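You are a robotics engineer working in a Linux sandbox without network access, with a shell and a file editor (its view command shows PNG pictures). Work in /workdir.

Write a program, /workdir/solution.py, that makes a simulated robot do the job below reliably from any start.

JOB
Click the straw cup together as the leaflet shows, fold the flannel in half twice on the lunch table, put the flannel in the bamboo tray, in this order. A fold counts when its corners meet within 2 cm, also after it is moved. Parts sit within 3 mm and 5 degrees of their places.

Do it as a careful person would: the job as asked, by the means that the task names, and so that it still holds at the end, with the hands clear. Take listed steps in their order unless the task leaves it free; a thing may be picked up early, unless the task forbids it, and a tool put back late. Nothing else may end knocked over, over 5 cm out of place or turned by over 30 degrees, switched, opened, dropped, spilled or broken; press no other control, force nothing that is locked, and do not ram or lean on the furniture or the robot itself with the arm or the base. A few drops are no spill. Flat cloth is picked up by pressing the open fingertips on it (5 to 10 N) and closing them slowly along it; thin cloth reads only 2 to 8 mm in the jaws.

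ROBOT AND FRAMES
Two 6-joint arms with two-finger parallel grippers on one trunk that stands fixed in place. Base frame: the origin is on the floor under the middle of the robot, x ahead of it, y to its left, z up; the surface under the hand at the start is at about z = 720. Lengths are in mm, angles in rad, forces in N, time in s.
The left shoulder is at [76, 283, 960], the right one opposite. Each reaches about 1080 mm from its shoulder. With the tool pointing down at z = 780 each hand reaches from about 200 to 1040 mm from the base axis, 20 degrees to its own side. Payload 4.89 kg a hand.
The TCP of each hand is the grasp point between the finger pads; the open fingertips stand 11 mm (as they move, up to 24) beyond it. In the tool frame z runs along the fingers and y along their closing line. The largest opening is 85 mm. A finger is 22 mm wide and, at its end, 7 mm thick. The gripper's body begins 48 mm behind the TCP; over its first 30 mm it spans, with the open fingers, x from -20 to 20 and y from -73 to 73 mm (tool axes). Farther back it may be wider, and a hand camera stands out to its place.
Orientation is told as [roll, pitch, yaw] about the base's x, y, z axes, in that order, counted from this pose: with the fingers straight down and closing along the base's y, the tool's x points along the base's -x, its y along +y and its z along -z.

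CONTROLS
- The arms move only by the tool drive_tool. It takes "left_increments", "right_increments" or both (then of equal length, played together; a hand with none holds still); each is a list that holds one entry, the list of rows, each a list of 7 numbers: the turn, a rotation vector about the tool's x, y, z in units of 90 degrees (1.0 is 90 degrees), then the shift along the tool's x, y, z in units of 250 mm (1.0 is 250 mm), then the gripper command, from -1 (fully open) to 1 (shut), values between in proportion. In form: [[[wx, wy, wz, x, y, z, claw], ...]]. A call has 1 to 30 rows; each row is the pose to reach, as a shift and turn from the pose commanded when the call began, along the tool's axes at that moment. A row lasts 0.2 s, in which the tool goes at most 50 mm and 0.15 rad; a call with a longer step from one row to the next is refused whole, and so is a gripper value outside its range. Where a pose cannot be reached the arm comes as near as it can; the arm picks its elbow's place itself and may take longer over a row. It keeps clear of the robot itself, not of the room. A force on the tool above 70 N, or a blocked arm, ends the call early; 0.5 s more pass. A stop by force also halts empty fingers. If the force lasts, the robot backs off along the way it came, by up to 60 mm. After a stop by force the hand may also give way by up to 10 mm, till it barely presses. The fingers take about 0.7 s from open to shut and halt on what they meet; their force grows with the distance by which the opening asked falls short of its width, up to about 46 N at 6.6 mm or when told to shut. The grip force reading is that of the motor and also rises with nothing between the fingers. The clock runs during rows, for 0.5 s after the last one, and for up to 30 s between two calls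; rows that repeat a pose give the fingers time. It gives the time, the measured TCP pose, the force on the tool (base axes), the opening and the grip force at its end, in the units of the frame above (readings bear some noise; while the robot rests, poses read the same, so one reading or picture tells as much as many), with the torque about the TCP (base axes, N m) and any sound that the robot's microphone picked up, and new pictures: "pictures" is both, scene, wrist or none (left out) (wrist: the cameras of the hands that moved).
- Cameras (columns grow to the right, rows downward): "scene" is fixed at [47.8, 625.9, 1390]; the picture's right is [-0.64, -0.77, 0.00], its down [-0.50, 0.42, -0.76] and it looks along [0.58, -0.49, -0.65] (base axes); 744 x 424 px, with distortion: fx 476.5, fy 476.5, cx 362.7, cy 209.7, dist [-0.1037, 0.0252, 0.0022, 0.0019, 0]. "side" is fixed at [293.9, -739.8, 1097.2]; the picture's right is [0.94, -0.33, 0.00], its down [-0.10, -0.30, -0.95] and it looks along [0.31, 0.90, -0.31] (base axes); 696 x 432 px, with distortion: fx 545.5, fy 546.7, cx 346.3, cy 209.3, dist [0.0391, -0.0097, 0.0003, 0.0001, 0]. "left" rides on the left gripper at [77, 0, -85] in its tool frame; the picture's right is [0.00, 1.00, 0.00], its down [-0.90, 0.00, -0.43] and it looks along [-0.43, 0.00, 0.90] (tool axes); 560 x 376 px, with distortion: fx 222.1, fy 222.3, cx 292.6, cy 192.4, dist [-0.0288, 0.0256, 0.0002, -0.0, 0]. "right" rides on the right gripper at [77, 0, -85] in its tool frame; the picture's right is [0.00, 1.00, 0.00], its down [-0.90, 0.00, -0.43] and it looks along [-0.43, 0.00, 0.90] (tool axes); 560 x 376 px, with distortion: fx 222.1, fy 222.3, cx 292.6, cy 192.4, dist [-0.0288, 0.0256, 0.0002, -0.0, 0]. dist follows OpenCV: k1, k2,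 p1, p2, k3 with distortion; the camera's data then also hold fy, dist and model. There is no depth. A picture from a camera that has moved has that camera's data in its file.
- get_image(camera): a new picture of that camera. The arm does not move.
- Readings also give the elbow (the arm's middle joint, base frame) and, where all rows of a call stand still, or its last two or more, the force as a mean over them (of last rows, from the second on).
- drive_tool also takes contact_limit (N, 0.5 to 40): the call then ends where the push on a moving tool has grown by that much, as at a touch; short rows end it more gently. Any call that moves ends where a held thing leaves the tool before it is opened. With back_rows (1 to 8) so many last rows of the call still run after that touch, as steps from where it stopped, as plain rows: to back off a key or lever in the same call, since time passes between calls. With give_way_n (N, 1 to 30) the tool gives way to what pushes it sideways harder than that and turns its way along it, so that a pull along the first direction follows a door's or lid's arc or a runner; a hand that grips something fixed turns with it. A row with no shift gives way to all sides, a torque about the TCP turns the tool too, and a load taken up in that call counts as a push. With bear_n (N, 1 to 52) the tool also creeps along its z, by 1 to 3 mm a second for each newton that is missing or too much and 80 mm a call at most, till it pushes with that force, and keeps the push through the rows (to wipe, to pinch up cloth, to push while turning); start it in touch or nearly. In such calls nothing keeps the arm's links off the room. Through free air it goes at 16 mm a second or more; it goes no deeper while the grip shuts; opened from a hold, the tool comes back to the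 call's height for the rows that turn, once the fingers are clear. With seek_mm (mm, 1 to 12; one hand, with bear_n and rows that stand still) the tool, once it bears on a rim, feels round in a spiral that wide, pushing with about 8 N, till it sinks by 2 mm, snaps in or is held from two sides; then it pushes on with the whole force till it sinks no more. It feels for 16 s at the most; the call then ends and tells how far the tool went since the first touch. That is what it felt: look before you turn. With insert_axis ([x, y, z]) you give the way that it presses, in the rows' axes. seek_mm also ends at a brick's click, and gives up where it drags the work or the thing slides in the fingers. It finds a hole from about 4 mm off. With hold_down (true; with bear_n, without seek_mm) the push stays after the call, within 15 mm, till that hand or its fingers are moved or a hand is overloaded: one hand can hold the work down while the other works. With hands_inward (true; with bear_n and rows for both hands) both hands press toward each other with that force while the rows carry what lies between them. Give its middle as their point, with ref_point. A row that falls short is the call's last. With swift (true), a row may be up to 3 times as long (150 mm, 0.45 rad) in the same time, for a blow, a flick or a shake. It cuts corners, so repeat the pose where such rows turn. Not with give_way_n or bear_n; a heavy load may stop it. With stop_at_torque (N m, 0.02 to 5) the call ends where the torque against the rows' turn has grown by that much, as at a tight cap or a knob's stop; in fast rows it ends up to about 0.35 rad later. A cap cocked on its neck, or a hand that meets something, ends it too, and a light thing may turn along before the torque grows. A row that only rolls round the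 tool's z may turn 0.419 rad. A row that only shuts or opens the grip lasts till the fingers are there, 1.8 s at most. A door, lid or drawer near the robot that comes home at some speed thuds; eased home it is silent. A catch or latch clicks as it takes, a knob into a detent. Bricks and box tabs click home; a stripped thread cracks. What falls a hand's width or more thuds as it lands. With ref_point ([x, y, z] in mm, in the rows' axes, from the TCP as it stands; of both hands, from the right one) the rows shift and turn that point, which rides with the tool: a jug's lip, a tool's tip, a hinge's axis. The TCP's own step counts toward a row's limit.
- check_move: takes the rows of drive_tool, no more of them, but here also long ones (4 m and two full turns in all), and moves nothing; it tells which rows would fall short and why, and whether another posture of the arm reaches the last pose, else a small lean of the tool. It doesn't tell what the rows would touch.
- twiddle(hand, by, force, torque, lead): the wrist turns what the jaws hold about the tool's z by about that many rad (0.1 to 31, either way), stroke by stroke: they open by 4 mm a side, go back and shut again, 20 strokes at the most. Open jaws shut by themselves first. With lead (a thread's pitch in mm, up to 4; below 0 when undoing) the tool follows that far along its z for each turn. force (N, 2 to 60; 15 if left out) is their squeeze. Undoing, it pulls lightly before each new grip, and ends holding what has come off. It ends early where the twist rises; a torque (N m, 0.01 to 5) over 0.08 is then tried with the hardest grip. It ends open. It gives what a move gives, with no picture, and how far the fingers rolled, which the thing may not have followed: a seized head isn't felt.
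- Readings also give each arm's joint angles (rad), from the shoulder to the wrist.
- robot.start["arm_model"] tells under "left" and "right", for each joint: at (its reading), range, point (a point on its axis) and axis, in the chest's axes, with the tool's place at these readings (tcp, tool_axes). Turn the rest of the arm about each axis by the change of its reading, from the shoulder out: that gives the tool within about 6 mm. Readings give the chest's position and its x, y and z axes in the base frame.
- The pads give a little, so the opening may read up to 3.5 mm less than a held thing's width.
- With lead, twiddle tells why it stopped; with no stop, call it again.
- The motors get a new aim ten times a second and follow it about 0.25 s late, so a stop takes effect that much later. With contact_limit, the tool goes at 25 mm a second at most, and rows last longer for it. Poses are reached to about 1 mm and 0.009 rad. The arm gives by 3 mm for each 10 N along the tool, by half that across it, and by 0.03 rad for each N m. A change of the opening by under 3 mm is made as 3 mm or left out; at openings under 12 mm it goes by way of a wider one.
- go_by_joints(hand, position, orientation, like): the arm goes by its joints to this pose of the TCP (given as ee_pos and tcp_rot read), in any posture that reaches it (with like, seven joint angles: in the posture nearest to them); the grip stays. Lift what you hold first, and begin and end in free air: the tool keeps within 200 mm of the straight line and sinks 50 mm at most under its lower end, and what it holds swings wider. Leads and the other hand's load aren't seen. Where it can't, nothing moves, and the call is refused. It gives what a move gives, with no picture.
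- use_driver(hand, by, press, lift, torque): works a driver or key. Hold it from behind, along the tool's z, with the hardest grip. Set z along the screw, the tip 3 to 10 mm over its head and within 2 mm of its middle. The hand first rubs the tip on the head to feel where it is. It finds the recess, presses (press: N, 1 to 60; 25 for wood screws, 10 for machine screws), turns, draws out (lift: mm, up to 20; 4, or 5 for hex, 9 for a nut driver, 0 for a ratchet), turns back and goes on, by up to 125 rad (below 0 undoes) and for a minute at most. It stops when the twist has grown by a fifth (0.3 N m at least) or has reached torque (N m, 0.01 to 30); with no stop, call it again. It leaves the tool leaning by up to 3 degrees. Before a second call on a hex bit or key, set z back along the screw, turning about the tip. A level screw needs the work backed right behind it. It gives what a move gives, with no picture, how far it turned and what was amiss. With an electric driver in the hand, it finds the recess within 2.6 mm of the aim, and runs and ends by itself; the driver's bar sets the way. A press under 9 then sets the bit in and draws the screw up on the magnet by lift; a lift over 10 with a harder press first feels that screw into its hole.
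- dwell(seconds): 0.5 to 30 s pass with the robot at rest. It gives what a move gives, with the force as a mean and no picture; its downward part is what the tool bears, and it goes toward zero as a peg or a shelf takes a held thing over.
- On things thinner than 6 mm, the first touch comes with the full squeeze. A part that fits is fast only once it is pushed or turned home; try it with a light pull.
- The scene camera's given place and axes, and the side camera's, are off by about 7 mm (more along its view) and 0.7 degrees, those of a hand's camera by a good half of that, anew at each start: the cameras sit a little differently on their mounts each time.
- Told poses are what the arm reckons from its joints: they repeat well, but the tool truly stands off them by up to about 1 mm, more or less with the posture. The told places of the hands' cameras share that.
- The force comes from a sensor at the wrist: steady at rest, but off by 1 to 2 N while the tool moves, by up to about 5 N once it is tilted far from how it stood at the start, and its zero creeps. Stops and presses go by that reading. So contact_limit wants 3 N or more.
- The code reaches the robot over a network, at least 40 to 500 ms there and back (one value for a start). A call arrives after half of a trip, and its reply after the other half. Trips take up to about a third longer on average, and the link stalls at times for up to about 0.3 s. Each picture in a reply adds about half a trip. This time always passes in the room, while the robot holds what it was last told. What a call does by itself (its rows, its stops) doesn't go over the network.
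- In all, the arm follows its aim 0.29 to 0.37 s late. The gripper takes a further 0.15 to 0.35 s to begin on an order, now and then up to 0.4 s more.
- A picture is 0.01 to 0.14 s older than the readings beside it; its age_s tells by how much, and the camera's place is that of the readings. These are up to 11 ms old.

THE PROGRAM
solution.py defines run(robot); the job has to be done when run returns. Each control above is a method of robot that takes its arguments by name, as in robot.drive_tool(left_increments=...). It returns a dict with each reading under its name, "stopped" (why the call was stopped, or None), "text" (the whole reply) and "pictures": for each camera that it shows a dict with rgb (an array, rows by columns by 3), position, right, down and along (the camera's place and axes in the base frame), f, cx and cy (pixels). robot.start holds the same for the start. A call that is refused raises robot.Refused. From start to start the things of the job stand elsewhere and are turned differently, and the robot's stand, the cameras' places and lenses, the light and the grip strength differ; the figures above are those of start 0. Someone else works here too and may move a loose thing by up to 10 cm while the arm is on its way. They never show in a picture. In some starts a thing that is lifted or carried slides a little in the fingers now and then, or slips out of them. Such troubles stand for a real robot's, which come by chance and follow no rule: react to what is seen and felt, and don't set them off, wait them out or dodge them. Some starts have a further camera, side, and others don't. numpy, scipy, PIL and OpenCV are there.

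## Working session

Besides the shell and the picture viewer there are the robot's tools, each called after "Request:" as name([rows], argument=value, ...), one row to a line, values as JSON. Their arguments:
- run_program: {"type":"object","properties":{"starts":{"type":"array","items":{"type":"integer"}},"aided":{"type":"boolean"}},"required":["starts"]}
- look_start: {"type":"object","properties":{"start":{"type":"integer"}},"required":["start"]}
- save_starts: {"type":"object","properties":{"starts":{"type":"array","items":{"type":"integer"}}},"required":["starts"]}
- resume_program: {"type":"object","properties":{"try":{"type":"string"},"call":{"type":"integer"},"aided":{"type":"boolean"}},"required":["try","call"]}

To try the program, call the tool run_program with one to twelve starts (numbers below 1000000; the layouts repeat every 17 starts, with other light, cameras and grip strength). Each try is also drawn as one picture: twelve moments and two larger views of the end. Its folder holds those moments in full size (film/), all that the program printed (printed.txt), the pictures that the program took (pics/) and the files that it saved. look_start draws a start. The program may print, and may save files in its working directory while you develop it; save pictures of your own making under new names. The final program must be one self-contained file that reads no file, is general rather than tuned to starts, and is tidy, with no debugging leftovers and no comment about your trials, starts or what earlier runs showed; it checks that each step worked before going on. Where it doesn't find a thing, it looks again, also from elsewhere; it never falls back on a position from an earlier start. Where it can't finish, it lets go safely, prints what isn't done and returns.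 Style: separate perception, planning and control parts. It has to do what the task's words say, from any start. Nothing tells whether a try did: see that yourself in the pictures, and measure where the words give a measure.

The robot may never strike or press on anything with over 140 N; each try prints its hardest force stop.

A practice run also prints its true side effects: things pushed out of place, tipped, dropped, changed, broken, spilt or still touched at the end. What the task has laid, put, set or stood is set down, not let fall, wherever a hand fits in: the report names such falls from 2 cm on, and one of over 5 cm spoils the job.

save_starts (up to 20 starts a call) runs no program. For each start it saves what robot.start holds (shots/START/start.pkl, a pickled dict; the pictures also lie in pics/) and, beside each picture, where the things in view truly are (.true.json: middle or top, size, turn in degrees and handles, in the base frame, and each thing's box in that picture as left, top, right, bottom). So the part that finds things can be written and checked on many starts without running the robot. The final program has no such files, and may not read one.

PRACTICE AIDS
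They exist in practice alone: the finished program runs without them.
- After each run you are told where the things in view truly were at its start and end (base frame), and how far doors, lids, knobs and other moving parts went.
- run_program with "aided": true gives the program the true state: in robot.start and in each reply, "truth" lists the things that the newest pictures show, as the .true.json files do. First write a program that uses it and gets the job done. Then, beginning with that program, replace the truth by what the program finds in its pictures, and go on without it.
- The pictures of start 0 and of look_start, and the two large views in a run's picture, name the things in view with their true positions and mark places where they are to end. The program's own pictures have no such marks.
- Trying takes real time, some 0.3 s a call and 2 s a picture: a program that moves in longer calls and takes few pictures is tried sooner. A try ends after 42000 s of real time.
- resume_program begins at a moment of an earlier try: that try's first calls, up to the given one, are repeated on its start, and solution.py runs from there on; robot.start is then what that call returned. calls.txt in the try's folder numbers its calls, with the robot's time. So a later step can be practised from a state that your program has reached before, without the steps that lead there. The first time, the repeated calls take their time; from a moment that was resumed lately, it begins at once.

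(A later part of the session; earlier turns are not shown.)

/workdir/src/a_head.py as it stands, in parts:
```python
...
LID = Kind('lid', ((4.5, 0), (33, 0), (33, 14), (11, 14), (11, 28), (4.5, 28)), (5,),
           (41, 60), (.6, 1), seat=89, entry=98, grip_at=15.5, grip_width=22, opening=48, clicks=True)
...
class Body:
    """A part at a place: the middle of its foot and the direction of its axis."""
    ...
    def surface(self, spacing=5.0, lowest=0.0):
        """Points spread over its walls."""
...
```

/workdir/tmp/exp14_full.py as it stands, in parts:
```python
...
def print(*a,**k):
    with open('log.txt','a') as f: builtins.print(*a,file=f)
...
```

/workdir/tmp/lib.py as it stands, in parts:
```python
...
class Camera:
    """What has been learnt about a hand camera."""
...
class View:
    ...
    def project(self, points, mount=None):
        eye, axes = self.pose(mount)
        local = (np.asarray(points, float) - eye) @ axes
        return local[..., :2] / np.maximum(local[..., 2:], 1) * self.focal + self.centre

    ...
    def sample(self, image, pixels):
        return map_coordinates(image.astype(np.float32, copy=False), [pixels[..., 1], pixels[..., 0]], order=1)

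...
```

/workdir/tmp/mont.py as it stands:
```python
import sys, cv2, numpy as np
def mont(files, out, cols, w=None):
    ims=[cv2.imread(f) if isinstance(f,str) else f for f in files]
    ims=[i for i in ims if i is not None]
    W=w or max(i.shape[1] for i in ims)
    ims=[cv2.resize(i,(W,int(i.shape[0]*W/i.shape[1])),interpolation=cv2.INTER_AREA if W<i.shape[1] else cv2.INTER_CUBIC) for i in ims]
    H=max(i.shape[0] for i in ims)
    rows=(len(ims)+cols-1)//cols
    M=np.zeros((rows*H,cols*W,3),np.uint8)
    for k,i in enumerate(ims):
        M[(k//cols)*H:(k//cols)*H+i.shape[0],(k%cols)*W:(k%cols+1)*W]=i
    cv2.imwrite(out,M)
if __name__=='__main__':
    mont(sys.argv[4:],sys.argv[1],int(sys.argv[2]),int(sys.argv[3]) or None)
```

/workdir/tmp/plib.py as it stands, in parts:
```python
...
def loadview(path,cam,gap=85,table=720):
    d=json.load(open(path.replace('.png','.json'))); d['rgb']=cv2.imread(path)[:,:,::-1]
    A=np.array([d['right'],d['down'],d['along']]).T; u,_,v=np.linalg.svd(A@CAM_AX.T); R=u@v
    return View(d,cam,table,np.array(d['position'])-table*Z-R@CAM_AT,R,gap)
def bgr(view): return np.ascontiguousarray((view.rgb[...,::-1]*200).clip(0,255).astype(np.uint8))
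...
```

Request:
run_program(starts=[0,4,10], aided=true)

```text
start 0: the program ran to its end; ended at 396 s after 138 calls; force stops 0; side effects: none; picture: runs/016_start0/film.png
truly, at the start (base frame, mm): two-handled cup holder middle [649.0, -45.0, 756.0], turned -11.0 degrees; white cup liner middle [646.0, -169.0, 773.0], turned -93.0 degrees; purple name band middle [639.0, -264.0, 735.0], turned -93.0 degrees; blue straw middle [644.0, -342.0, 790.0], turned -93.0 degrees; yellow cup lid middle [556.0, -168.0, 742.0], turned -93.0 degrees; pink mouthpiece middle [548.0, -252.0, 743.0], turned -93.0 degrees; green straw cover middle [549.0, -322.0, 762.0], turned -93.0 degrees; flannel middle [595.0, 195.0, 738.0], its own corners [[499.0, 207.0, 723.0], [582.0, 133.0, 723.0], [771.0, 226.0, 723.0], [561.0, 301.0, 725.0]], 38% lying open; lunch table top [750.0, 100.0, 720.0], turned 180.0 degrees; cloth tray top [519.0, 421.0, 725.0], turned -70.0 degrees; bamboo tray middle [519.0, 421.0, 729.0], turned -70.0 degrees; cup parts board middle [598.0, -245.0, 742.0], turned -93.0 degrees; straw cup leaflet middle [914.0, 163.0, 853.0], turned -75.0 degrees
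truly, at the end (base frame, mm): two-handled cup holder middle [445.0, -421.0, 756.0], turned -93.0 degrees; white cup liner middle [444.0, -420.0, 773.0], turned 174.0 degrees; purple name band middle [445.0, -420.0, 773.0], turned -13.0 degrees; blue straw middle [638.0, -398.0, 730.0], turned 34.0 degrees; yellow cup lid middle [444.0, -420.0, 823.0], turned -35.0 degrees; pink mouthpiece middle [548.0, -252.0, 743.0], turned -92.0 degrees; green straw cover middle [550.0, -322.0, 762.0], turned -92.0 degrees; flannel middle [595.0, 195.0, 738.0], its own corners [[499.0, 207.0, 723.0], [582.0, 133.0, 723.0], [771.0, 226.0, 723.0], [561.0, 301.0, 725.0]], 38% lying open; lunch table top [750.0, 100.0, 720.0], turned 180.0 degrees; cloth tray top [519.0, 421.0, 725.0], turned -70.0 degrees; bamboo tray middle [519.0, 421.0, 729.0], turned -70.0 degrees; cup parts board middle [598.0, -244.0, 742.0], turned -92.0 degrees
Not done: click the cup together (a move was stopped: stopped in row 10 (right hand): the held thing left the tool; the commanded pose is now the measured one).

start 4: the program ran to its end; ended at 422 s after 177 calls; force stops 0; side effects: none; picture: runs/016_start4/film.png
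truly, at the start (base frame, mm): two-handled cup holder middle [733.0, -114.0, 756.0], turned 162.0 degrees; white cup liner middle [740.0, -267.0, 773.0], turned -90.0 degrees; purple name band middle [737.0, -363.0, 735.0], turned -90.0 degrees; blue straw middle [745.0, -440.0, 790.0], turned -90.0 degrees; yellow cup lid middle [650.0, -270.0, 742.0], turned -90.0 degrees; pink mouthpiece middle [586.0, -273.0, 728.0], turned -20.0 degrees; green straw cover middle [650.0, -425.0, 762.0], turned -90.0 degrees; flannel middle [695.0, 95.0, 738.0], its own corners [[599.0, 107.0, 723.0], [682.0, 33.0, 723.0], [871.0, 127.0, 723.0], [661.0, 202.0, 725.0]], 38% lying open; lunch table top [850.0, 0.0, 720.0], turned -180.0 degrees; cloth tray top [611.0, 342.0, 725.0], turned -60.0 degrees; cup parts board middle [695.0, -345.0, 742.0], turned -90.0 degrees; bamboo tray middle [611.0, 342.0, 729.0], turned -60.0 degrees
truly, at the end (base frame, mm): two-handled cup holder middle [544.0, -525.0, 756.0], turned 93.0 degrees; white cup liner middle [543.0, -525.0, 773.0], turned -94.0 degrees; purple name band middle [544.0, -524.0, 773.0], turned -106.0 degrees; blue straw middle [544.0, -524.0, 799.0], turned -67.0 degrees; yellow cup lid middle [543.0, -525.0, 823.0], turned -52.0 degrees; pink mouthpiece middle [544.0, -524.0, 866.0], turned -104.0 degrees; green straw cover middle [543.0, -525.0, 855.0], turned -41.0 degrees; flannel middle [695.0, 95.0, 738.0], its own corners [[599.0, 107.0, 723.0], [682.0, 33.0, 723.0], [871.0, 127.0, 723.0], [661.0, 202.0, 725.0]], 38% lying open; lunch table top [850.0, 0.0, 720.0], turned -180.0 degrees; cloth tray top [611.0, 342.0, 725.0], turned -60.0 degrees; cup parts board middle [684.0, -347.0, 742.0], turned -94.0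 degrees; bamboo tray middle [611.0, 342.0, 729.0], turned -60.0 degrees

start 10: the program ran to its end; ended at 482 s after 186 calls; force stops 3, the hardest at 114 N; side effects: none; picture: runs/016_start10/film.png
truly, at the start (base frame, mm): two-handled cup holder middle [752.0, -77.0, 756.0], turned -5.0 degrees; white cup liner middle [800.0, -220.0, 769.0], turned 107.0 degrees; purple name band middle [737.0, -313.0, 735.0], turned -90.0 degrees; blue straw middle [745.0, -390.0, 790.0], turned -90.0 degrees; yellow cup lid middle [650.0, -220.0, 742.0], turned -90.0 degrees; pink mouthpiece middle [645.0, -305.0, 743.0], turned -90.0 degrees; green straw cover middle [650.0, -375.0, 762.0], turned -90.0 degrees; flannel middle [695.0, 145.0, 739.0], its own corners [[599.0, 156.0, 723.0], [682.0, 83.0, 723.0], [870.0, 173.0, 723.0], [658.0, 243.0, 744.0]], 37% lying open; lunch table top [850.0, 50.0, 720.0], turned 180.0 degrees; cloth tray top [637.0, 355.0, 725.0], turned -103.0 degrees; cup parts board middle [695.0, -295.0, 742.0], turned -90.0 degrees; bamboo tray middle [637.0, 355.0, 729.0], turned -103.0 degrees
truly, at the end (base frame, mm): two-handled cup holder middle [541.0, -456.0, 756.0], turned -88.0 degrees; white cup liner middle [540.0, -455.0, 773.0], turned -164.0 degrees; purple name band middle [540.0, -456.0, 773.0], turned -126.0 degrees; blue straw middle [662.0, -456.0, 726.0], turned -67.0 degrees; yellow cup lid middle [540.0, -455.0, 823.0], turned 29.0 degrees; pink mouthpiece middle [646.0, -302.0, 743.0], turned -90.0 degrees; green straw cover middle [651.0, -372.0, 762.0], turned -90.0 degrees; flannel middle [695.0, 145.0, 739.0], its own corners [[599.0, 156.0, 723.0], [682.0, 83.0, 723.0], [870.0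, 173.0, 723.0], [658.0, 243.0, 744.0]], 37% lying open; lunch table top [850.0, 50.0, 720.0], turned 180.0 degrees; cloth tray top [637.0, 355.0, 725.0], turned -103.0 degrees; cup parts board middle [696.0, -293.0, 742.0], turned -90.0 degrees; bamboo tray middle [637.0, 355.0, 729.0], turned -103.0 degrees
Not done: click the cup together (a move was stopped: stopped in row 12 (right hand): the force on the tool passed its limit at 114 N (the readings are from after the stop); the commanded pose is now the measured one).
```

```bash
cd /workdir && cut -c1-210 runs/016_start0/log.txt | head -190
```

```text
   2.0 l n5 [560.0, 330.0, 335.0] > [559.8, 330.3, 335.6] y-0 l0 F[-0.7, 0.1, -0.4] g85.2/0.2  
>> survey
   4.1 r n5 [600.0, -210.0, 335.0] > [599.8, -209.7, 335.2] y-0 l0 F[-0.3, -0.7, 0.2] g85.2/0.0 wrist  
   7.2 r n8 [600.0, -210.0, 335.0] > [599.9, -210.0, 334.8] y-0 l25 F[0.2, -0.4, 1.9] g85.2/0.1 wrist  
<< search holder holder mid [649.1, -44.8, 23.7] ax [-0.001, -0.014, 1.0] ERR [0.1, -0.0, 0.7] tilt 1/0
<< search liner liner mid [644.8, -169.0, 51.0] ax [0.034, 0.016, 0.999] ERR [-1.2, 0.0, -2.0] tilt 2/0
<< search band band mid [639.4, -264.9, 14.0] ax [-0.089, 0.121, 0.989] ERR [0.4, -0.9, -1.0] tilt 9/0
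<< search lid lid mid [560.2, -163.0, 19.0] ax [0.129, -0.022, 0.991] ERR [4.2, 5.0, -3.0] tilt 8/0
<< search straw straw mid [649.0, -348.1, 65.9] ax [-0.003, 0.006, 1.0] ERR [5.0, -6.1, -4.1] tilt 0/0
<< search mouthpiece mouthpiece mid [545.5, -250.1, 19.2] ax [0.009, 0.036, 0.999] ERR [-2.5, 1.9, -3.8] tilt 2/0
<< search cover cover mid [547.9, -320.3, 41.8] ax [0.002, 0.003, 1.0] ERR [-1.1, 1.7, -0.2] tilt 0/0
<< find_rectangle (., .) Rect([595.8, -243.2, 8.0] 177.5)
   16.8 r n12 [447.0, -421.7, 50.0] > [446.5, -421.2, 50.1] y-0 l0 F[-0.1, 0.0, 0.0] g14.1/0.2  
   19.6 r n13 [447.0, -421.7, 0.0] > [446.6, -421.4, 24.0] y-0 l0 F[0.3, 0.5, 0.9] g14.1/0.1 4 stopped in row 9 (right hand): the force on the tool changed by as much as  
   24.2 r n17 [625.5, -280.6, 177.9] > [625.3, -279.7, 177.7] y-70 l10 F[-0.7, 0.1, 0.8] g84.9/0.1 wrist  
   28.9 r n16 [662.2, -202.4, 177.9] > [662.3, -202.1, 177.7] y20 l10 F[-0.2, -0.8, 1.1] g84.9/0.0 wrist  
   33.5 r n16 [584.0, -165.7, 177.9] > [583.2, -165.0, 177.3] y110 l10 F[-0.2, -0.7, 0.0] g84.9/0.0 wrist  
   EDGE 347.0 -403.0 board Rect([595.8, -243.2, 8.0] 177.5) [598.0, -245.0, 742.0] mount [0.53, 0.02, -1.85, -0.08, -0.17, -0.05] table 720.0
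   SEEN holder mid [649.8, -43.8, 23.0] ax [0.0, 0.0, 1.0] ERR [0.8, 1.2, 0.0] tilt 0/0
   SEEN liner mid [646.5, -167.9, 53.0] ax [0.0, 0.0, 1.0] ERR [0.5, 1.1, 0.0] tilt 0/0
   SEEN band mid [638.4, -263.9, 15.0] ax [0.0, 0.0, 1.0] ERR [-0.6, 0.1, 0.0] tilt 0/0
   SEEN lid mid [556.3, -165.0, 11.5] ax [0.204, -0.284, 0.937] ERR [0.3, 3.0, -10.5] tilt 20/0
   SEEN straw mid [643.2, -343.6, 70.0] ax [0.0, 0.0, 1.0] ERR [-0.8, -1.6, 0.0] tilt 0/0
   SEEN mouthpiece mid [547.4, -250.7, 14.6] ax [-0.147, -0.075, 0.986] ERR [-0.6, 1.3, -8.4] tilt 9/0
   SEEN cover mid [547.9, -321.4, 42.0] ax [0.0, 0.0, 1.0] ERR [-1.1, 0.6, 0.0] tilt 0/0
>> move_holder
>> reach_for holder
>> look_closely holder
   39.4 r n12 [574.0, -30.4, 110.0] > [573.0, -30.0, 108.8] y170 l0 F[-0.2, -0.2, 0.5] g84.9/0.1 wrist  
   41.7 r n4 [649.8, -43.8, 110.0] > [648.9, -43.6, 108.8] y170 l0 F[-0.5, -0.1, 0.1] g84.9/0.1 wrist  
<< search holder holder mid [649.3, -44.2, 24.4] ax [-0.008, -0.0, 1.0] ERR [0.2, 0.8, 1.4] tilt 0/0
<< look_closely  holder mid [648.7, -44.0, 23.0] ax [0.0, 0.0, 1.0] ERR [-0.3, 1.0, 0.0] tilt 0/0
   44.4 r n4 [648.7, -44.0, 71.3] > [648.3, -43.5, 70.3] y170 l0 F[-0.7, 0.0, 0.3] g85.2/0.1  
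   46.7 r n6 [648.7, -44.0, 46.3] > [648.2, -43.3, 45.5] y170 l0 F[-0.4, 0.3, 0.8] g84.9/0.0 6  
   48.6 r n3 [648.7, -44.0, 46.3] > [648.2, -43.3, 45.5] y170 l0 F[-0.5, 0.2, 0.8] g84.9/0.0 wrist  
   AGREE 0.92 holder mid [648.3, -43.6, 23.0] ax [0.0, 0.0, 1.0] ERR [-0.7, 1.4, 0.0] tilt 0/0
<< reach_for  (holder mid [648.7, -44.0, 23.0] ax [0.0, 0.0, 1.0] ERR [-0.3, 1.0, 0.0] tilt 0/0, Way([648.7, -44.0, 46.3] yaw 170 lean 0))
   51.4 r n3 [648.7, -44.0, 46.3] > [648.5, -43.5, 46.0] y170 l0 F[0.6, -0.1, 2.5] g63.6/2.3  
   54.2 r n3 [648.7, -44.0, 46.3] > [648.4, -43.3, 45.6] y170 l0 F[-0.9, 0.5, 2.1] g56.7/7.3  
   61.4 r n30 [447.0, -421.7, 52.3] > [446.9, -421.9, 52.8] y90 l0 F[-0.6, -0.4, -0.5] g56.7/7.0  
   62.9 r n3 [447.0, -421.7, 45.3] > [446.5, -421.8, 51.3] y90 l0 F[-0.6, 0.0, 1.4] g56.7/7.0 4 stopped in row 3 (right hand): the force on the tool changed by as much as  
   64.7 r n1 [446.5, -421.8, 51.3] > [446.5, -421.8, 51.3] y90 l0 F[-0.5, -0.2, 1.1] g85.2/0.0  
>> look_closely holder
   67.4 r n7 [447.0, -344.7, 110.0] > [447.7, -344.2, 109.8] y90 l0 F[-0.9, -0.3, 0.6] g85.2/0.1 wrist  
   69.6 r n4 [447.0, -421.7, 110.0] > [447.5, -421.5, 110.0] y90 l0 F[-0.4, 0.2, 0.1] g85.2/0.1 wrist  
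<< search holder holder mid [446.5, -422.2, 24.4] ax [-0.01, -0.004, 1.0] ERR [-0.6, 0.8, 1.4] tilt 1/0
<< look_closely  holder mid [446.4, -421.9, 23.0] ax [0.0, 0.0, 1.0] ERR [-0.6, 1.1, 0.0] tilt 0/0
>> assemble
>> add liner
>> pick_up liner
>> reach_for liner
>> look_closely liner
   74.7 r n13 [646.5, -90.9, 140.0] > [648.7, -91.8, 140.3] y90 l0 F[-0.7, -0.3, 0.3] g82.5/0.1 wrist  
   76.9 r n4 [646.5, -167.9, 140.0] > [646.5, -167.6, 140.1] y90 l0 F[-0.3, -0.4, 0.8] g82.5/0.0 wrist  
<< search liner liner mid [646.5, -167.9, 53.0] ax [-0.009, 0.004, 1.0] ERR [0.5, 1.1, 0.0] tilt 1/0
<< look_closely  liner mid [645.8, -168.0, 53.0] ax [0.0, 0.0, 1.0] ERR [-0.2, 1.0, 0.0] tilt 0/0
   81.4 r n3 [645.8, -168.0, 122.7] > [646.1, -168.0, 122.1] y90 l0 F[-0.1, -0.2, 0.5] g82.5/0.0  
   83.9 r n6 [645.8, -168.0, 92.7] > [646.2, -168.2, 92.7] y90 l0 F[-0.3, -0.5, 0.6] g82.5/0.0 6  
   85.6 r n3 [645.8, -168.0, 92.7] > [646.1, -168.2, 92.7] y90 l0 F[-0.3, -0.6, 0.6] g82.5/0.0 wrist  
   AGREE 0.63 liner mid [646.2, -167.4, 53.0] ax [0.0, 0.0, 1.0] ERR [0.2, 1.6, 0.0] tilt 0/0
<< reach_for  (liner mid [645.8, -168.0, 53.0] ax [0.0, 0.0, 1.0] ERR [-0.2, 1.0, 0.0] tilt 0/0, Way([645.8, -168.0, 92.7] yaw 90 lean 0))
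   88.3 r n2 [645.8, -168.0, 92.7] > [646.0, -168.2, 92.9] y90 l0 F[-0.1, -0.6, 0.5] g60.0/45.1  
<< pick_up  (liner mid [-0.1, 0.0, 39.9] ax [-0.003, -0.0, -1.0], Way([645.8, -168.0, 92.7] yaw 90 lean 0))
>> bring_over_cup liner mid [-0.1, 0.0, 39.9] ax [-0.003, -0.0, -1.0]
>> sight_cup holder . 84.90
   93.2 r n18 [523.6, -421.9, 174.9] > [523.0, -421.5, 173.8] y0 l0 F[-0.1, -0.4, 0.0] g59.7/44.0 wrist  
   AGREE 0.92 holder mid [446.1, -421.6, 23.0] ax [0.0, 0.0, 1.0] ERR [-0.9, 1.4, 0.0] tilt 0/0
<< sight_cup  .
   SEEN holder mid [446.1, -421.6, 23.0] ax [0.0, 0.0, 1.0] ERR [-0.9, 1.4, 0.0] tilt 0/0
<< bring_over_cup  liner mid [0.1, 0.6, 39.3] ax [-0.013, -0.001, -1.0]
   HELD liner mid [523.0, -420.9, 134.5] ax [0.011, -0.001, 1.0] ERR [-0.0, 1.1, 0.5] tilt 1/1
>> lower_into_cup liner mid [0.1, 0.6, 39.3] ax [-0.013, -0.001, -1.0]
   95.8 r n5 [445.8, -422.1, 172.3] > [445.1, -421.9, 171.1] y0 l1 F[0.1, -0.2, 0.3] g59.7/44.1  
   98.7 r n8 [445.8, -422.1, 133.3] > [445.5, -422.1, 132.7] y0 l1 F[-0.2, 0.2, 0.5] g59.7/43.5 5  
   102.2 r n13 [445.8, -422.1, 82.3] > [444.9, -421.6, 92.6] y-0 l1 F[0.2, -0.7, 0.2] g59.7/43.9 9 stopped in row 13 (right hand): the force on the tool changed by as much as 
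<< lower_into_cup  True
>> press 50.00 0.00 .
   104.2 r n4 [444.9, -421.6, 85.2] > [444.9, -421.2, 89.9] y-0 l1 F[-1.7, 0.6, 11.4] g59.7/43.6  
   106.1 r n4 [444.9, -421.6, 76.6] > [445.7, -421.1, 85.9] y-0 l1 F[-4.9, 2.8, 25.7] g59.1/43.8  
   108.1 r n4 [444.9, -421.6, 69.3] > [446.5, -421.2, 79.0] y-0 l1 F[-1.2, 1.7, 27.3] g59.1/43.4  
   109.4 r n1 [444.9, -421.6, 77.5] > [446.4, -421.3, 79.5] y-0 l1 F[2.5, 0.3, 4.4] g59.1/42.7  
   110.8 r n1 [444.9, -421.6, 78.8] > [446.1, -421.3, 79.8] y-0 l1 F[2.1, 0.0, 4.7] g59.1/43.1  
   112.2 r n1 [444.9, -421.6, 80.2] > [445.8, -421.3, 80.2] y-0 l1 F[-0.3, 0.0, 2.8] g59.1/42.8  
   114.4 r n2 [444.9, -421.6, 80.2] > [445.6, -421.2, 80.5] y-0 l1 F[-0.1, -0.2, 0.5] g81.9/0.0  
   116.2 r n3 [444.4, -421.6, 119.2] > [444.7, -421.4, 119.5] y-0 l1 F[0.3, -0.5, 0.2] g81.9/0.0  
>> add band
>> pick_up band
>> reach_for band
>> look_closely band
   120.9 r n12 [687.9, -322.9, 174.0] > [688.4, -323.2, 175.0] y-50 l0 F[0.2, -0.5, 0.3] g84.9/0.1 wrist  
   123.1 r n4 [638.4, -263.9, 174.0] > [639.4, -264.0, 175.1] y-50 l0 F[0.0, -0.9, 0.2] g84.9/0.1 wrist  
<< search band band mid [638.3, -263.6, 16.1] ax [0.041, 0.007, 0.999] ERR [-0.7, 0.4, 1.1] tilt 2/0
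<< look_closely  band mid [638.5, -263.7, 15.0] ax [0.0, 0.0, 1.0] ERR [-0.5, 0.3, 0.0] tilt 0/0
   126.7 r n6 [638.5, -263.7, 44.9] > [639.7, -264.1, 45.7] y-50 l0 F[-0.2, 0.0, 0.7] g84.9/0.1  
   128.7 r n4 [638.5, -263.7, 27.9] > [639.8, -264.1, 28.9] y-50 l0 F[-0.1, -0.2, 0.5] g84.9/0.0 6  
   130.4 r n3 [638.5, -263.7, 27.9] > [639.8, -264.1, 29.0] y-50 l0 F[-0.2, -0.3, 0.6] g84.9/0.1 wrist  
   AGREE 0.93 band mid [638.8, -264.2, 15.0] ax [0.0, 0.0, 1.0] ERR [-0.2, -0.2, 0.0] tilt 0/0
<< reach_for  (band mid [638.5, -263.7, 15.0] ax [0.0, 0.0, 1.0] ERR [-0.5, 0.3, 0.0] tilt 0/0, Way([638.5, -263.7, 27.9] yaw -50 lean 0))
   133.9 r n2 [638.5, -263.7, 27.9] > [639.8, -264.0, 29.2] y-50 l0 F[-1.3, -0.2, 4.4] g65.1/45.4  
<< pick_up  (band mid [1.1, 0.0, 14.2] ax [0.002, -0.0, -1.0], Way([638.5, -263.7, 27.9] yaw -50 lean 0))
>> bring_over_cup band mid [1.1, 0.0, 14.2] ax [0.002, -0.0, -1.0]
>> sight_cup liner . 21.20
   139.3 r n20 [512.7, -383.2, 137.2] > [513.4, -383.2, 137.6] y30 l0 F[0.1, -0.7, 1.1] g65.1/45.4 wrist  
   AGREE 1.00 liner mid [443.3, -420.4, 53.0] ax [0.0, 0.0, 1.0] ERR [-0.7, 1.6, 0.0] tilt 0/0
<< sight_cup  .
   SEEN liner mid [443.3, -420.4, 53.0] ax [0.0, 0.0, 1.0] ERR [-0.7, 1.6, 0.0] tilt 0/0
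<< bring_over_cup  band mid [-0.3, 0.5, 14.1] ax [0.002, -0.003, -1.0]
   HELD band mid [513.5, -382.6, 123.5] ax [-0.002, -0.005, 1.0] ERR [0.5, 0.4, 0.5] tilt 0/0
>> lower_into_cup band mid [-0.3, 0.5, 14.1] ax [0.002, -0.003, -1.0]
   141.8 r n5 [443.3, -420.9, 135.1] > [443.7, -420.6, 135.7] y30 l0 F[0.7, 0.2, 0.8] g65.1/45.2  
   143.6 r n3 [443.3, -420.9, 122.1] > [444.0, -420.7, 122.7] y30 l0 F[-0.1, 0.2, 1.2] g65.1/44.9 5  
   145.2 r n2 [442.5, -421.1, 122.1] > [443.7, -421.6, 122.7] y30 l0 F[-0.2, 0.2, 1.3] g65.1/45.1  
   146.8 r n2 [442.1, -420.4, 122.1] > [443.0, -420.7, 122.6] y30 l0 F[0.3, -0.1, 1.4] g65.1/45.2  
   148.4 r n2 [442.4, -420.7, 122.1] > [443.0, -420.7, 122.6] y30 l0 F[0.2, -0.1, 1.4] g65.1/45.0  
   152.8 r n17 [442.4, -420.7, 57.1] > [442.9, -421.0, 67.1] y30 l0 F[0.5, -0.3, 1.5] g65.1/45.3 9 stopped in row 17 (right hand): the force on the tool changed by as much as 
<< lower_into_cup  True
>> press 50.00 1.10 .
   154.7 r n4 [442.9, -421.0, 59.7] > [443.7, -421.7, 62.2] y30 l0 F[-0.3, -2.0, 6.4] g65.1/44.7  
   156.9 r n5 [442.9, -421.0, 49.3] > [444.3, -421.4, 59.7] y30 l1 F[-1.9, -1.1, 29.5] g65.1/45.6  
   158.9 r n4 [442.9, -421.0, 42.8] > [445.3, -421.6, 59.1] y30 l1 F[-4.3, -0.7, 44.3] g65.1/45.8  
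   160.5 r n2 [442.9, -421.0, 40.8] > [445.5, -421.7, 58.9] y30 l1 F[-2.3, -0.3, 49.9] g65.1/45.7  
   161.9 r n1 [442.9, -421.0, 55.4] > [445.0, -421.6, 60.0] y30 l1 F[3.1, -1.8, 13.6] g65.1/45.8  
   163.3 r n1 [442.9, -421.0, 59.2] > [444.4, -420.9, 61.3] y30 l0 F[1.5, -2.0, 6.2] g65.1/45.0  
   164.6 r n1 [442.9, -421.0, 60.7] > [444.3, -420.7, 61.8] y30 l0 F[0.9, -1.5, 4.5] g65.1/45.2  
   166.7 r n2 [442.9, -421.0, 60.7] > [443.3, -420.1, 60.9] y30 l0 F[-0.2, -0.4, 0.9] g84.9/0.0  
   168.5 r n3 [442.9, -420.9, 86.7] > [442.7, -420.3, 86.5] y30 l0 F[0.1, -0.4, 0.9] g84.9/0.1  
>> add lid
>> pick_up lid
>> reach_for lid
>> look_closely lid
   173.9 r n17 [600.5, -228.1, 97.0] > [601.4, -228.2, 96.7] y-55 l0 F[0.1, 0.2, 1.5] g60.0/0.0 wrist  
   176.1 r n4 [556.3, -165.0, 97.0] > [557.1, -164.8, 97.3] y-55 l0 F[0.7, -0.5, 1.4] g60.0/0.0 wrist  
<< search lid lid mid [555.9, -166.8, 21.5] ax [0.017, -0.008, 1.0] ERR [-0.1, 1.2, -0.5] tilt 1/0
<< look_closely  lid mid [555.8, -166.9, 22.0] ax [0.0, 0.0, 1.0] ERR [-0.2, 1.1, 0.0] tilt 0/0
   179.0 r n3 [555.8, -166.9, 65.8] > [556.3, -166.1, 65.6] y-55 l0 F[0.0, -0.4, 0.8] g48.0/0.1  
   181.0 r n4 [555.8, -166.9, 47.3] > [556.8, -166.7, 47.8] y-55 l0 F[-0.2, -0.1, 0.8] g48.0/0.0 6  
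   182.8 r n3 [555.8, -166.9, 47.3] > [556.8, -166.7, 47.9] y-55 l0 F[0.0, -0.1, 1.1] g48.0/0.0 wrist  
   AGREE 0.80 lid mid [556.2, -167.2, 22.0] ax [0.0, 0.0, 1.0] ERR [0.2, 0.8, 0.0] tilt 0/0
<< reach_for  (lid mid [555.8, -166.9, 22.0] ax [0.0, 0.0, 1.0] ERR [-0.2, 1.1, 0.0] tilt 0/0, Way([555.8, -166.9, 47.3] yaw -55 lean 0))
   185.1 r n2 [555.8, -166.9, 47.3] > [556.8, -166.7, 47.9] y-55 l0 F[0.0, -0.1, 1.1] g21.6/45.8  
<< pick_up  (lid mid [0.3, 0.0, 25.9] ax [0.003, 0.0, -1.0], Way([555.8, -166.9, 47.3] yaw -55 lean 0))
>> bring_over_cup lid mid [0.3, 0.0, 25.9] ax [0.003, 0.0, -1.0]
>> sight_cup liner . 39.90
   189.7 r n16 [520.0, -420.4, 155.9] > [519.5, -419.8, 155.8] y-0 l0 F[0.6, -0.3, 1.1] g21.6/45.7 wrist  
   AGREE 0.98 liner mid [444.2, -419.3, 53.0] ax [0.0, 0.0, 1.0] ERR [-0.8, 0.7, 0.0] tilt 0/0
<< sight_cup  .
   SEEN liner mid [444.2, -419.3, 53.0] ax [0.0, 0.0, 1.0] ERR [-0.8, 0.7, 0.0] tilt 0/0
<< bring_over_cup  lid mid [-0.4, 0.2, 25.4] ax [-0.004, 0.0, -1.0]
   HELD lid mid [519.8, -419.6, 130.4] ax [0.009, 0.001, 1.0] ERR [-0.2, 0.4, 0.4] tilt 1/0
>> lower_into_cup lid mid [-0.4, 0.2, 25.4] ax [-0.004, 0.0, -1.0]
   192.1 r n5 [443.6, -419.5, 153.4] > [444.0, -419.2, 153.7] y0 l0 F[0.1, -0.7, 0.7] g21.6/46.0  
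   194.0 r n3 [443.6, -419.5, 140.4] > [443.3, -419.0, 140.1] y0 l0 F[0.2, -0.2, 1.2] g21.6/45.9 5  
   195.5 r n2 [444.1, -420.0, 140.4] > [444.1, -419.5, 139.9] y0 l0 F[-0.1, -0.6, 0.8] g21.6/45.6  
   197.1 r n2 [443.7, -419.9, 140.4] > [444.0, -419.5, 139.9] y0 l0 F[-0.1, -0.3, 1.0] g21.6/45.1  
   199.2 r n6 [443.7, -419.9, 118.4] > [444.7, -419.8, 129.4] y-0 l0 F[0.5, -0.5, 2.7] g21.6/45.5 9 stopped in row 6 (right hand): the force on the tool changed by as much as  
<< lower_into_cup  True
>> press 50.00 1.10 .
   201.2 r n4 [444.7, -419.8, 122.4] > [445.1, -419.7, 127.7] y-0 l0 F[-1.1, -0.4, 14.9] g21.6/46.1  
   203.3 r n4 [444.7, -419.8, 114.5] > [445.3, -420.0, 125.7] y-0 l1 F[-1.3, -0.3, 29.2] g21.6/45.4  heard: snap
   204.7 r n1 [444.7, -419.8, 123.0] > [445.0, -419.7, 125.8] y-0 l1 F[1.5, -1.5, 8.8] g21.6/45.5  
   206.0 r n1 [444.7, -419.8, 125.3] > [444.3, -419.6, 125.8] y-0 l0 F[0.7, -1.5, 1.5] g21.6/45.9  
   208.0 r n2 [444.7, -419.8, 125.3] > [444.1, -419.4, 125.1] y-0 l0 F[-0.1, -0.6, 0.7] g48.3/0.1  
   209.8 r n3 [444.7, -419.8, 152.8] > [443.4, -419.1, 152.6] y-0 l0 F[0.3, -0.2, 0.3] g48.3/0.0  
>> add straw
>> pick_up straw
>> reach_for straw
>> look_closely straw
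   214.0 r n11 [720.2, -343.6, 174.0] > [719.0, -342.2, 175.0] y0 l0 F[-0.1, -0.7, 1.1] g60.3/0.1 wrist  
   216.2 r n4 [643.2, -343.6, 174.0] > [643.2, -343.2, 174.3] y0 l0 F[0.4, -0.3, 0.7] g60.3/0.0 wrist  
<< search straw straw mid [645.2, -341.9, 70.2] ax [-0.044, 0.02, 0.999] ERR [1.2, 0.1, 0.2] tilt 3/0
<< look_closely  straw mid [643.1, -340.9, 70.0] ax [0.0, 0.0, 1.0] ERR [-0.9, 1.1, 0.0] tilt 0/0
   219.9 r n3 [643.1, -340.9, 162.0] > [642.9, -341.1, 162.3] y0 l0 F[0.1, -0.7, 1.0] g38.4/0.0  
   222.3 r n6 [643.1, -340.9, 133.0] > [643.1, -341.3, 133.3] y0 l0 F[-0.3, 0.0, 1.3] g38.4/0.1 6  
   224.1 r n3 [643.1, -340.9, 133.0] > [642.9, -341.2, 133.2] y0 l0 F[-0.3, 0.2, 1.4] g38.4/0.1 wrist  
   AGREE 0.58 straw mid [643.1, -341.1, 70.0] ax [0.0, 0.0, 1.0] ERR [-0.9, 0.9, 0.0] tilt 0/0
<< reach_for  (straw mid [643.1, -340.9, 70.0] ax [0.0, 0.0, 1.0] ERR [-0.9, 1.1, 0.0] tilt 0/0, Way([643.1, -340.9, 133.0] yaw 0 lean 0))
   226.6 r n2 [643.1, -340.9, 133.0] > [642.9, -341.2, 133.2] y0 l0 F[-0.4, 0.3, 1.5] g15.9/46.1  
<< pick_up  (straw mid [-0.1, 0.0, 63.2] ax [-0.002, 0.0, -1.0], Way([643.1, -340.9, 133.0] yaw 0 lean 0))
>> bring_over_cup straw mid [-0.1, 0.0, 63.2] ax [-0.002, 0.0, -1.0]
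>> sight_cup lid . 125.20
   230.5 r n13 [521.3, -419.3, 260.2] > [521.1, -418.5, 260.3] y0 l0 F[0.3, 0.0, 1.1] g15.9/45.6 wrist  
   AGREE 0.27 lid mid [443.8, -418.6, 103.0] ax [0.0, 0.0, 1.0] ERR [-0.2, 1.4, 0.0] tilt 0/0
<< search holder None
>> search_widely holder
   234.0 r n10 [600.0, -210.0, 335.0] > [599.4, -209.5, 334.7] y-0 l0 F[-0.1, -0.3, 0.7] g15.9/45.6 wrist  
<< search holder None
   237.3 r n8 [600.0, -210.0, 335.0] > [599.4, -209.9, 334.5] y-0 l25 F[0.3, -0.7, 2.1] g15.9/46.1 wrist  
<< search holder None
   241.1 r n11 [520.0, -480.0, 335.0] > [519.0, -479.4, 334.9] y0 l15 F[-0.3, -0.3, 1.9] g15.9/46.4 wrist  
<< search holder None
```

```bash
cd /workdir && grep -n "AGREE\|^!!\|heard" runs/016_start0/log.txt | cut -c1-150 | tail -22; ls runs/016_start0/pics | grep png | tr '\n' ' '; cat tmp/plib.py
```

```text
195:!! search_widely: the holder is nowhere to be seen
196:!! sight_cup: the holder is nowhere to be seen
197:!! bring_over_cup: the holder is nowhere to be seen
200:!! add: the holder is nowhere to be seen
217:   AGREE 0.62 straw mid [643.8, -340.4, 70.0] ax [0.0, 0.0, 1.0] ERR [-0.2, 0.6, 0.0] tilt 0/0
224:   AGREE 0.16 lid mid [443.8, -418.6, 103.0] ax [0.0, 0.0, 1.0] ERR [-0.2, 1.4, 0.0] tilt 0/0
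237:!! search_widely: the holder is nowhere to be seen
238:!! sight_cup: the holder is nowhere to be seen
239:!! bring_over_cup: the holder is nowhere to be seen
242:!! add: the holder is nowhere to be seen
259:   AGREE 0.60 straw mid [643.1, -339.7, 70.0] ax [0.0, 0.0, 1.0] ERR [-0.9, 0.3, 0.0] tilt 0/0
266:   AGREE 0.23 lid mid [443.8, -418.8, 103.0] ax [0.0, 0.0, 1.0] ERR [-0.2, 1.2, 0.0] tilt 0/0
279:!! search_widely: the holder is nowhere to be seen
280:!! sight_cup: the holder is nowhere to be seen
281:!! bring_over_cup: the holder is nowhere to be seen
283:   357.9 r n14 [643.9, -339.7, 183.0] > [617.9, -345.5, 308.0] y-42 l6 F[0.0, -0.1, 1.5] g0.0/34.4 stopped in row 6 (right hand): the held thing l
284:!! add: the holder is nowhere to be seen
303:   AGREE 0.91 straw mid [662.0, -414.8, 3.9] ax [0.546, -0.836, 0.043] ERR [0.0, 0.2, -2.1] tilt 88/88
308:   387.9 r n11 [693.9, -463.7, 288.0] > [693.8, -463.3, 258.8] y-57 l22 F[0.5, -0.3, 1.2] g0.0/36.5 stopped in row 10 (right hand): the held thing
309:!! bring_over_cup: a move was stopped: stopped in row 10 (right hand): the held thing left the tool; the commanded pose is now the measured one
311:!! add: a move was stopped: stopped in row 10 (right hand): the held thing left the tool; the commanded pose is now the measured one
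316:!! assemble: a move was stopped: stopped in row 10 (right hand): the held thing left the tool; the commanded pose is now the measured one
000_left.png 000_right.png 000_scene.png 000_side.png 002_right.png 003_right.png 008_right.png 010_right.png 011_right.png 013_right.png 015_right.png 019_right.png 027_right.png 029_right.png 030_right.png 032_right.png 036_right.png 039_right.png 055_right.png 057_right.png 061_right.png 063_right.png 083_right.png 085_right.png 088_right.png 091_right.png 105_right.png 106_right.png 110_right.png 112_right.png 113_right.png 115_right.png 116_right.png 117_right.png 118_right.png 124_right.png 126_right.png 129_right.png 131_right.png 133_right.png 134_right.png 135_right.png 136_right.png 138_right.png 144_right.png 145_right.png 148_right.png 150_right.png 152_right.png 153_right.png 154_right.png 155_right.png 156_right.png 161_right.png 162_right.png 163_right.png 164_right.png 168_right.png import sys,json,time,glob,os,re
sys.path.insert(0,'/workdir/tmp'); sys.path.insert(0,'/workdir')
src=''.join(open(f).read() for f in sorted(glob.glob('/workdir/src/[a-y]_*.py')))
open('/workdir/tmp/lib.py','w').write(src)
from lib import *
from mont import mont
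np.set_printoptions(precision=2,suppress=True,linewidth=200)
CAM_AT=np.array([77,0,-85.]); CAM_AX=np.array([[0,1,0],[-.9034,0,-.4288],[-.4288,0,.9034]]).T
def loadview(path,cam,gap=85,table=720):
    d=json.load(open(path.replace('.png','.json'))); d['rgb']=cv2.imread(path)[:,:,::-1]
    A=np.array([d['right'],d['down'],d['along']]).T; u,_,v=np.linalg.svd(A@CAM_AX.T); R=u@v
    return View(d,cam,table,np.array(d['position'])-table*Z-R@CAM_AT,R,gap)
def bgr(view): return np.ascontiguousarray((view.rgb[...,::-1]*200).clip(0,255).astype(np.uint8))
def crop(view,body,size=300,edges=True,lowest=0):
    q=view.project(body.surface()); m=(q.min(0)+q.max(0))/2; h=(q.max(0)-q.min(0)).max()/2+10; S=size/2/h
    M=np.array([[S,0,size/2-S*m[0]],[0,S,size/2-S*m[1]]]); im=cv2.warpAffine(bgr(view),M,(size,size),flags=cv2.INTER_CUBIC)
    L=outline(body,view,lowest)
    for u,o in zip(L.pixels@M[:,:2].T+M[:,2],L.outer): cv2.circle(im,tuple(int(v*16) for v in u),14,(0,0,255) if o else (255,0,255),-1,cv2.LINE_AA,4)
    if edges:
        for u in find_edges(body,view,1.2,lowest)[1]@M[:,:2].T+M[:,2]: cv2.circle(im,tuple(int(v*16) for v in u),10,(0,255,0),-1,cv2.LINE_AA,4)
    return im
ALL=(HOLDER,)+PARTS
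TN=dict(holder='holder',liner='liner',band='band',lid='lid',straw='blue',mouthpiece='mouth',cover='green')
```

```bash
cd /workdir && cat > tmp/t7.py <<'E'
from plib import *
cam=Camera(); d='runs/016_start0/pics/'
v0=loadview(d+'002_right.png',cam)
ims=[]
for n,g in (('105',60),('113',16),('115',16),('088',48)):
    v=loadview(d+n+'_right.png',cam,g)
    ims.append(bgr(v))
    b=Body(LID,np.array([443.8,-418.6,89]),Z) if n!='088' else Body(LID,np.array([556,-167,8]),Z)
    px=v.project(b.surface(4)); 
    print(n,[np.percentile(v.sample(c,px),[10,50,90]) for c in (v.hue,v.saturation,v.value)], v.sample(v.burnt,px).mean())
cv2.imwrite('tmp/o.png',np.vstack([np.hstack(ims[:2]),np.hstack(ims[2:])]))
E
python3 tmp/t7.py
```

```text
105 [array([0., 0., 0.]), array([0., 0., 0.]), array([0., 0., 0.])] 0.0
113 [array([ 0.  , 43.27, 52.06]), array([0.  , 0.58, 0.79]), array([0. , 0.9, 1.1])] 0.12490379
115 [array([41.52, 49.76, 51.91]), array([0.51, 0.57, 0.76]), array([0.79, 1.1 , 1.14])] 0.12853824
088 [array([36.06, 42.48, 44.57]), array([0.6 , 0.74, 0.86]), array([0.46, 0.77, 0.98])] 0.0
```

View /workdir/tmp/o.png

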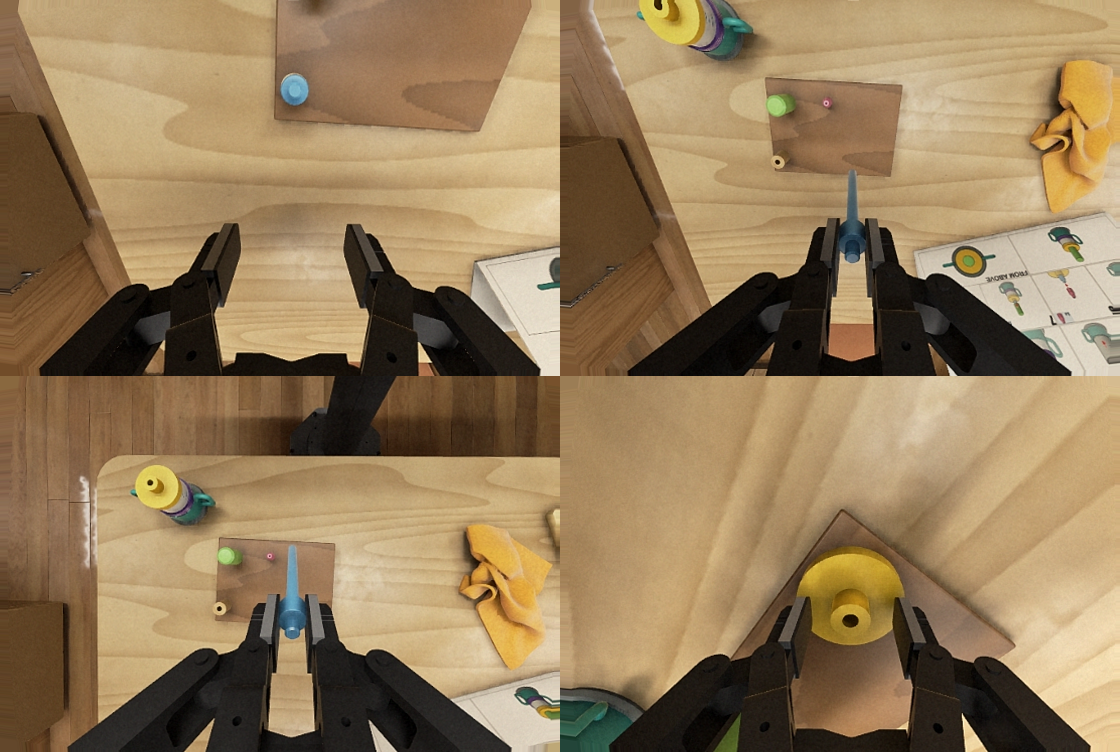

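```bash
cd /workdir && sed -n '262,310p' runs/016_start0/log.txt | grep -v "^<< search holder\|^>>" | cut -c1-175
```

```text
<< pick_up  (straw mid [-0.9, 0.0, 62.8] ax [0.0, 0.0, -1.0], Way([643.9, -339.7, 133.0] yaw 0 lean 0))
   335.4 r n13 [521.2, -419.3, 259.8] > [521.0, -419.2, 259.9] y0 l0 F[0.4, -0.1, 0.9] g15.6/45.5 wrist  
   AGREE 0.23 lid mid [443.8, -418.8, 103.0] ax [0.0, 0.0, 1.0] ERR [-0.2, 1.2, 0.0] tilt 0/0
   339.1 r n10 [600.0, -210.0, 335.0] > [599.1, -210.1, 334.5] y-0 l0 F[0.1, -0.7, 1.2] g15.6/46.5 wrist  
   342.4 r n8 [600.0, -210.0, 335.0] > [599.2, -209.7, 334.7] y-0 l25 F[0.3, -0.7, 2.5] g15.6/45.7 wrist  
   346.2 r n11 [520.0, -480.0, 335.0] > [520.1, -480.4, 335.1] y0 l15 F[0.7, 0.1, 1.6] g15.6/46.1 wrist  
   350.6 r n14 [650.0, -50.0, 335.0] > [649.2, -49.6, 334.5] y30 l10 F[-0.6, -1.1, 1.6] g15.3/45.6 wrist  
   355.4 r n17 [600.0, -350.0, 335.0] > [599.8, -350.2, 334.8] y-70 l10 F[-0.2, 0.1, 1.1] g15.3/45.4 wrist  
!! search_widely: the holder is nowhere to be seen
!! sight_cup: the holder is nowhere to be seen
!! bring_over_cup: the holder is nowhere to be seen
   357.9 r n14 [643.9, -339.7, 183.0] > [617.9, -345.5, 308.0] y-42 l6 F[0.0, -0.1, 1.5] g0.0/34.4 stopped in row 6 (right hand): the held thing left the tool; the commanded  
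!! add: the holder is nowhere to be seen
   360.1 r n3 [617.9, -345.5, 308.0] > [617.9, -345.5, 308.1] y-42 l6 F[0.0, -0.2, 1.4] g24.0/0.1  
   361.6 r n1 [617.9, -345.5, 308.0] > [617.9, -345.5, 308.1] y-42 l6 F[-0.1, -0.2, 1.5] g24.0/0.0  
   365.1 r n8 [702.9, -389.2, 174.0] > [703.0, -389.6, 174.4] y-40 l0 F[-0.4, -0.7, 1.1] g60.0/0.1 wrist  
   367.3 r n4 [643.9, -339.7, 174.0] > [644.0, -340.1, 174.4] y-40 l0 F[0.3, -0.3, 0.8] g60.0/0.0 wrist  
<< search straw straw mid [661.7, -416.6, 4.6] ax [0.547, -0.837, -0.011] ERR [-0.3, -1.6, -1.4] tilt 91/88
   372.0 r n9 [704.0, -481.5, 53.4] > [704.3, -481.5, 53.2] y-57 l0 F[0.2, -0.8, 0.8] g60.0/0.1 wrist  
   374.3 r n4 [661.9, -417.0, 53.4] > [662.0, -417.3, 53.8] y-57 l0 F[0.3, -0.4, 1.3] g60.0/0.1 wrist  
<< search straw straw mid [662.2, -415.1, 4.4] ax [0.547, -0.837, 0.025] ERR [0.2, -0.1, -1.6] tilt 89/88
<< look_closely  straw mid [662.1, -415.1, 3.9] ax [0.546, -0.836, 0.043] ERR [0.1, -0.1, -2.1] tilt 88/88
   378.6 r n9 [697.1, -468.7, 43.2] > [696.9, -468.5, 42.7] y-57 l22 F[0.4, 0.0, 1.6] g33.9/0.1  
   380.6 r n4 [693.9, -463.7, 28.3] > [694.2, -463.4, 28.1] y-57 l22 F[0.0, -0.2, 1.3] g33.9/0.0 6  
   382.4 r n3 [693.9, -463.7, 28.3] > [694.0, -463.4, 28.1] y-57 l22 F[0.2, -0.3, 1.6] g33.9/0.0 wrist  
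   AGREE 0.91 straw mid [662.0, -414.8, 3.9] ax [0.546, -0.836, 0.043] ERR [0.0, 0.2, -2.1] tilt 88/88
<< reach_for  (straw mid [662.1, -415.1, 3.9] ax [0.546, -0.836, 0.043] ERR [0.1, -0.1, -2.1] tilt 88/88, Way([693.9, -463.7, 28.3] yaw -57 lean 22))
   384.9 r n2 [693.9, -463.7, 28.3] > [694.0, -463.4, 28.1] y-57 l22 F[0.0, -0.3, 1.5] g15.6/45.8  
<< pick_up  (straw mid [44.6, 0.0, 44.1] ax [-0.911, 0.0, -0.412], Way([693.9, -463.7, 28.3] yaw -57 lean 22))
   387.9 r n11 [693.9, -463.7, 288.0] > [693.8, -463.3, 258.8] y-57 l22 F[0.5, -0.3, 1.2] g0.0/36.5 stopped in row 10 (right hand): the held thing left the tool; the commanded
!! bring_over_cup: a move was stopped: stopped in row 10 (right hand): the held thing left the tool; the commanded pose is now the measured one
```

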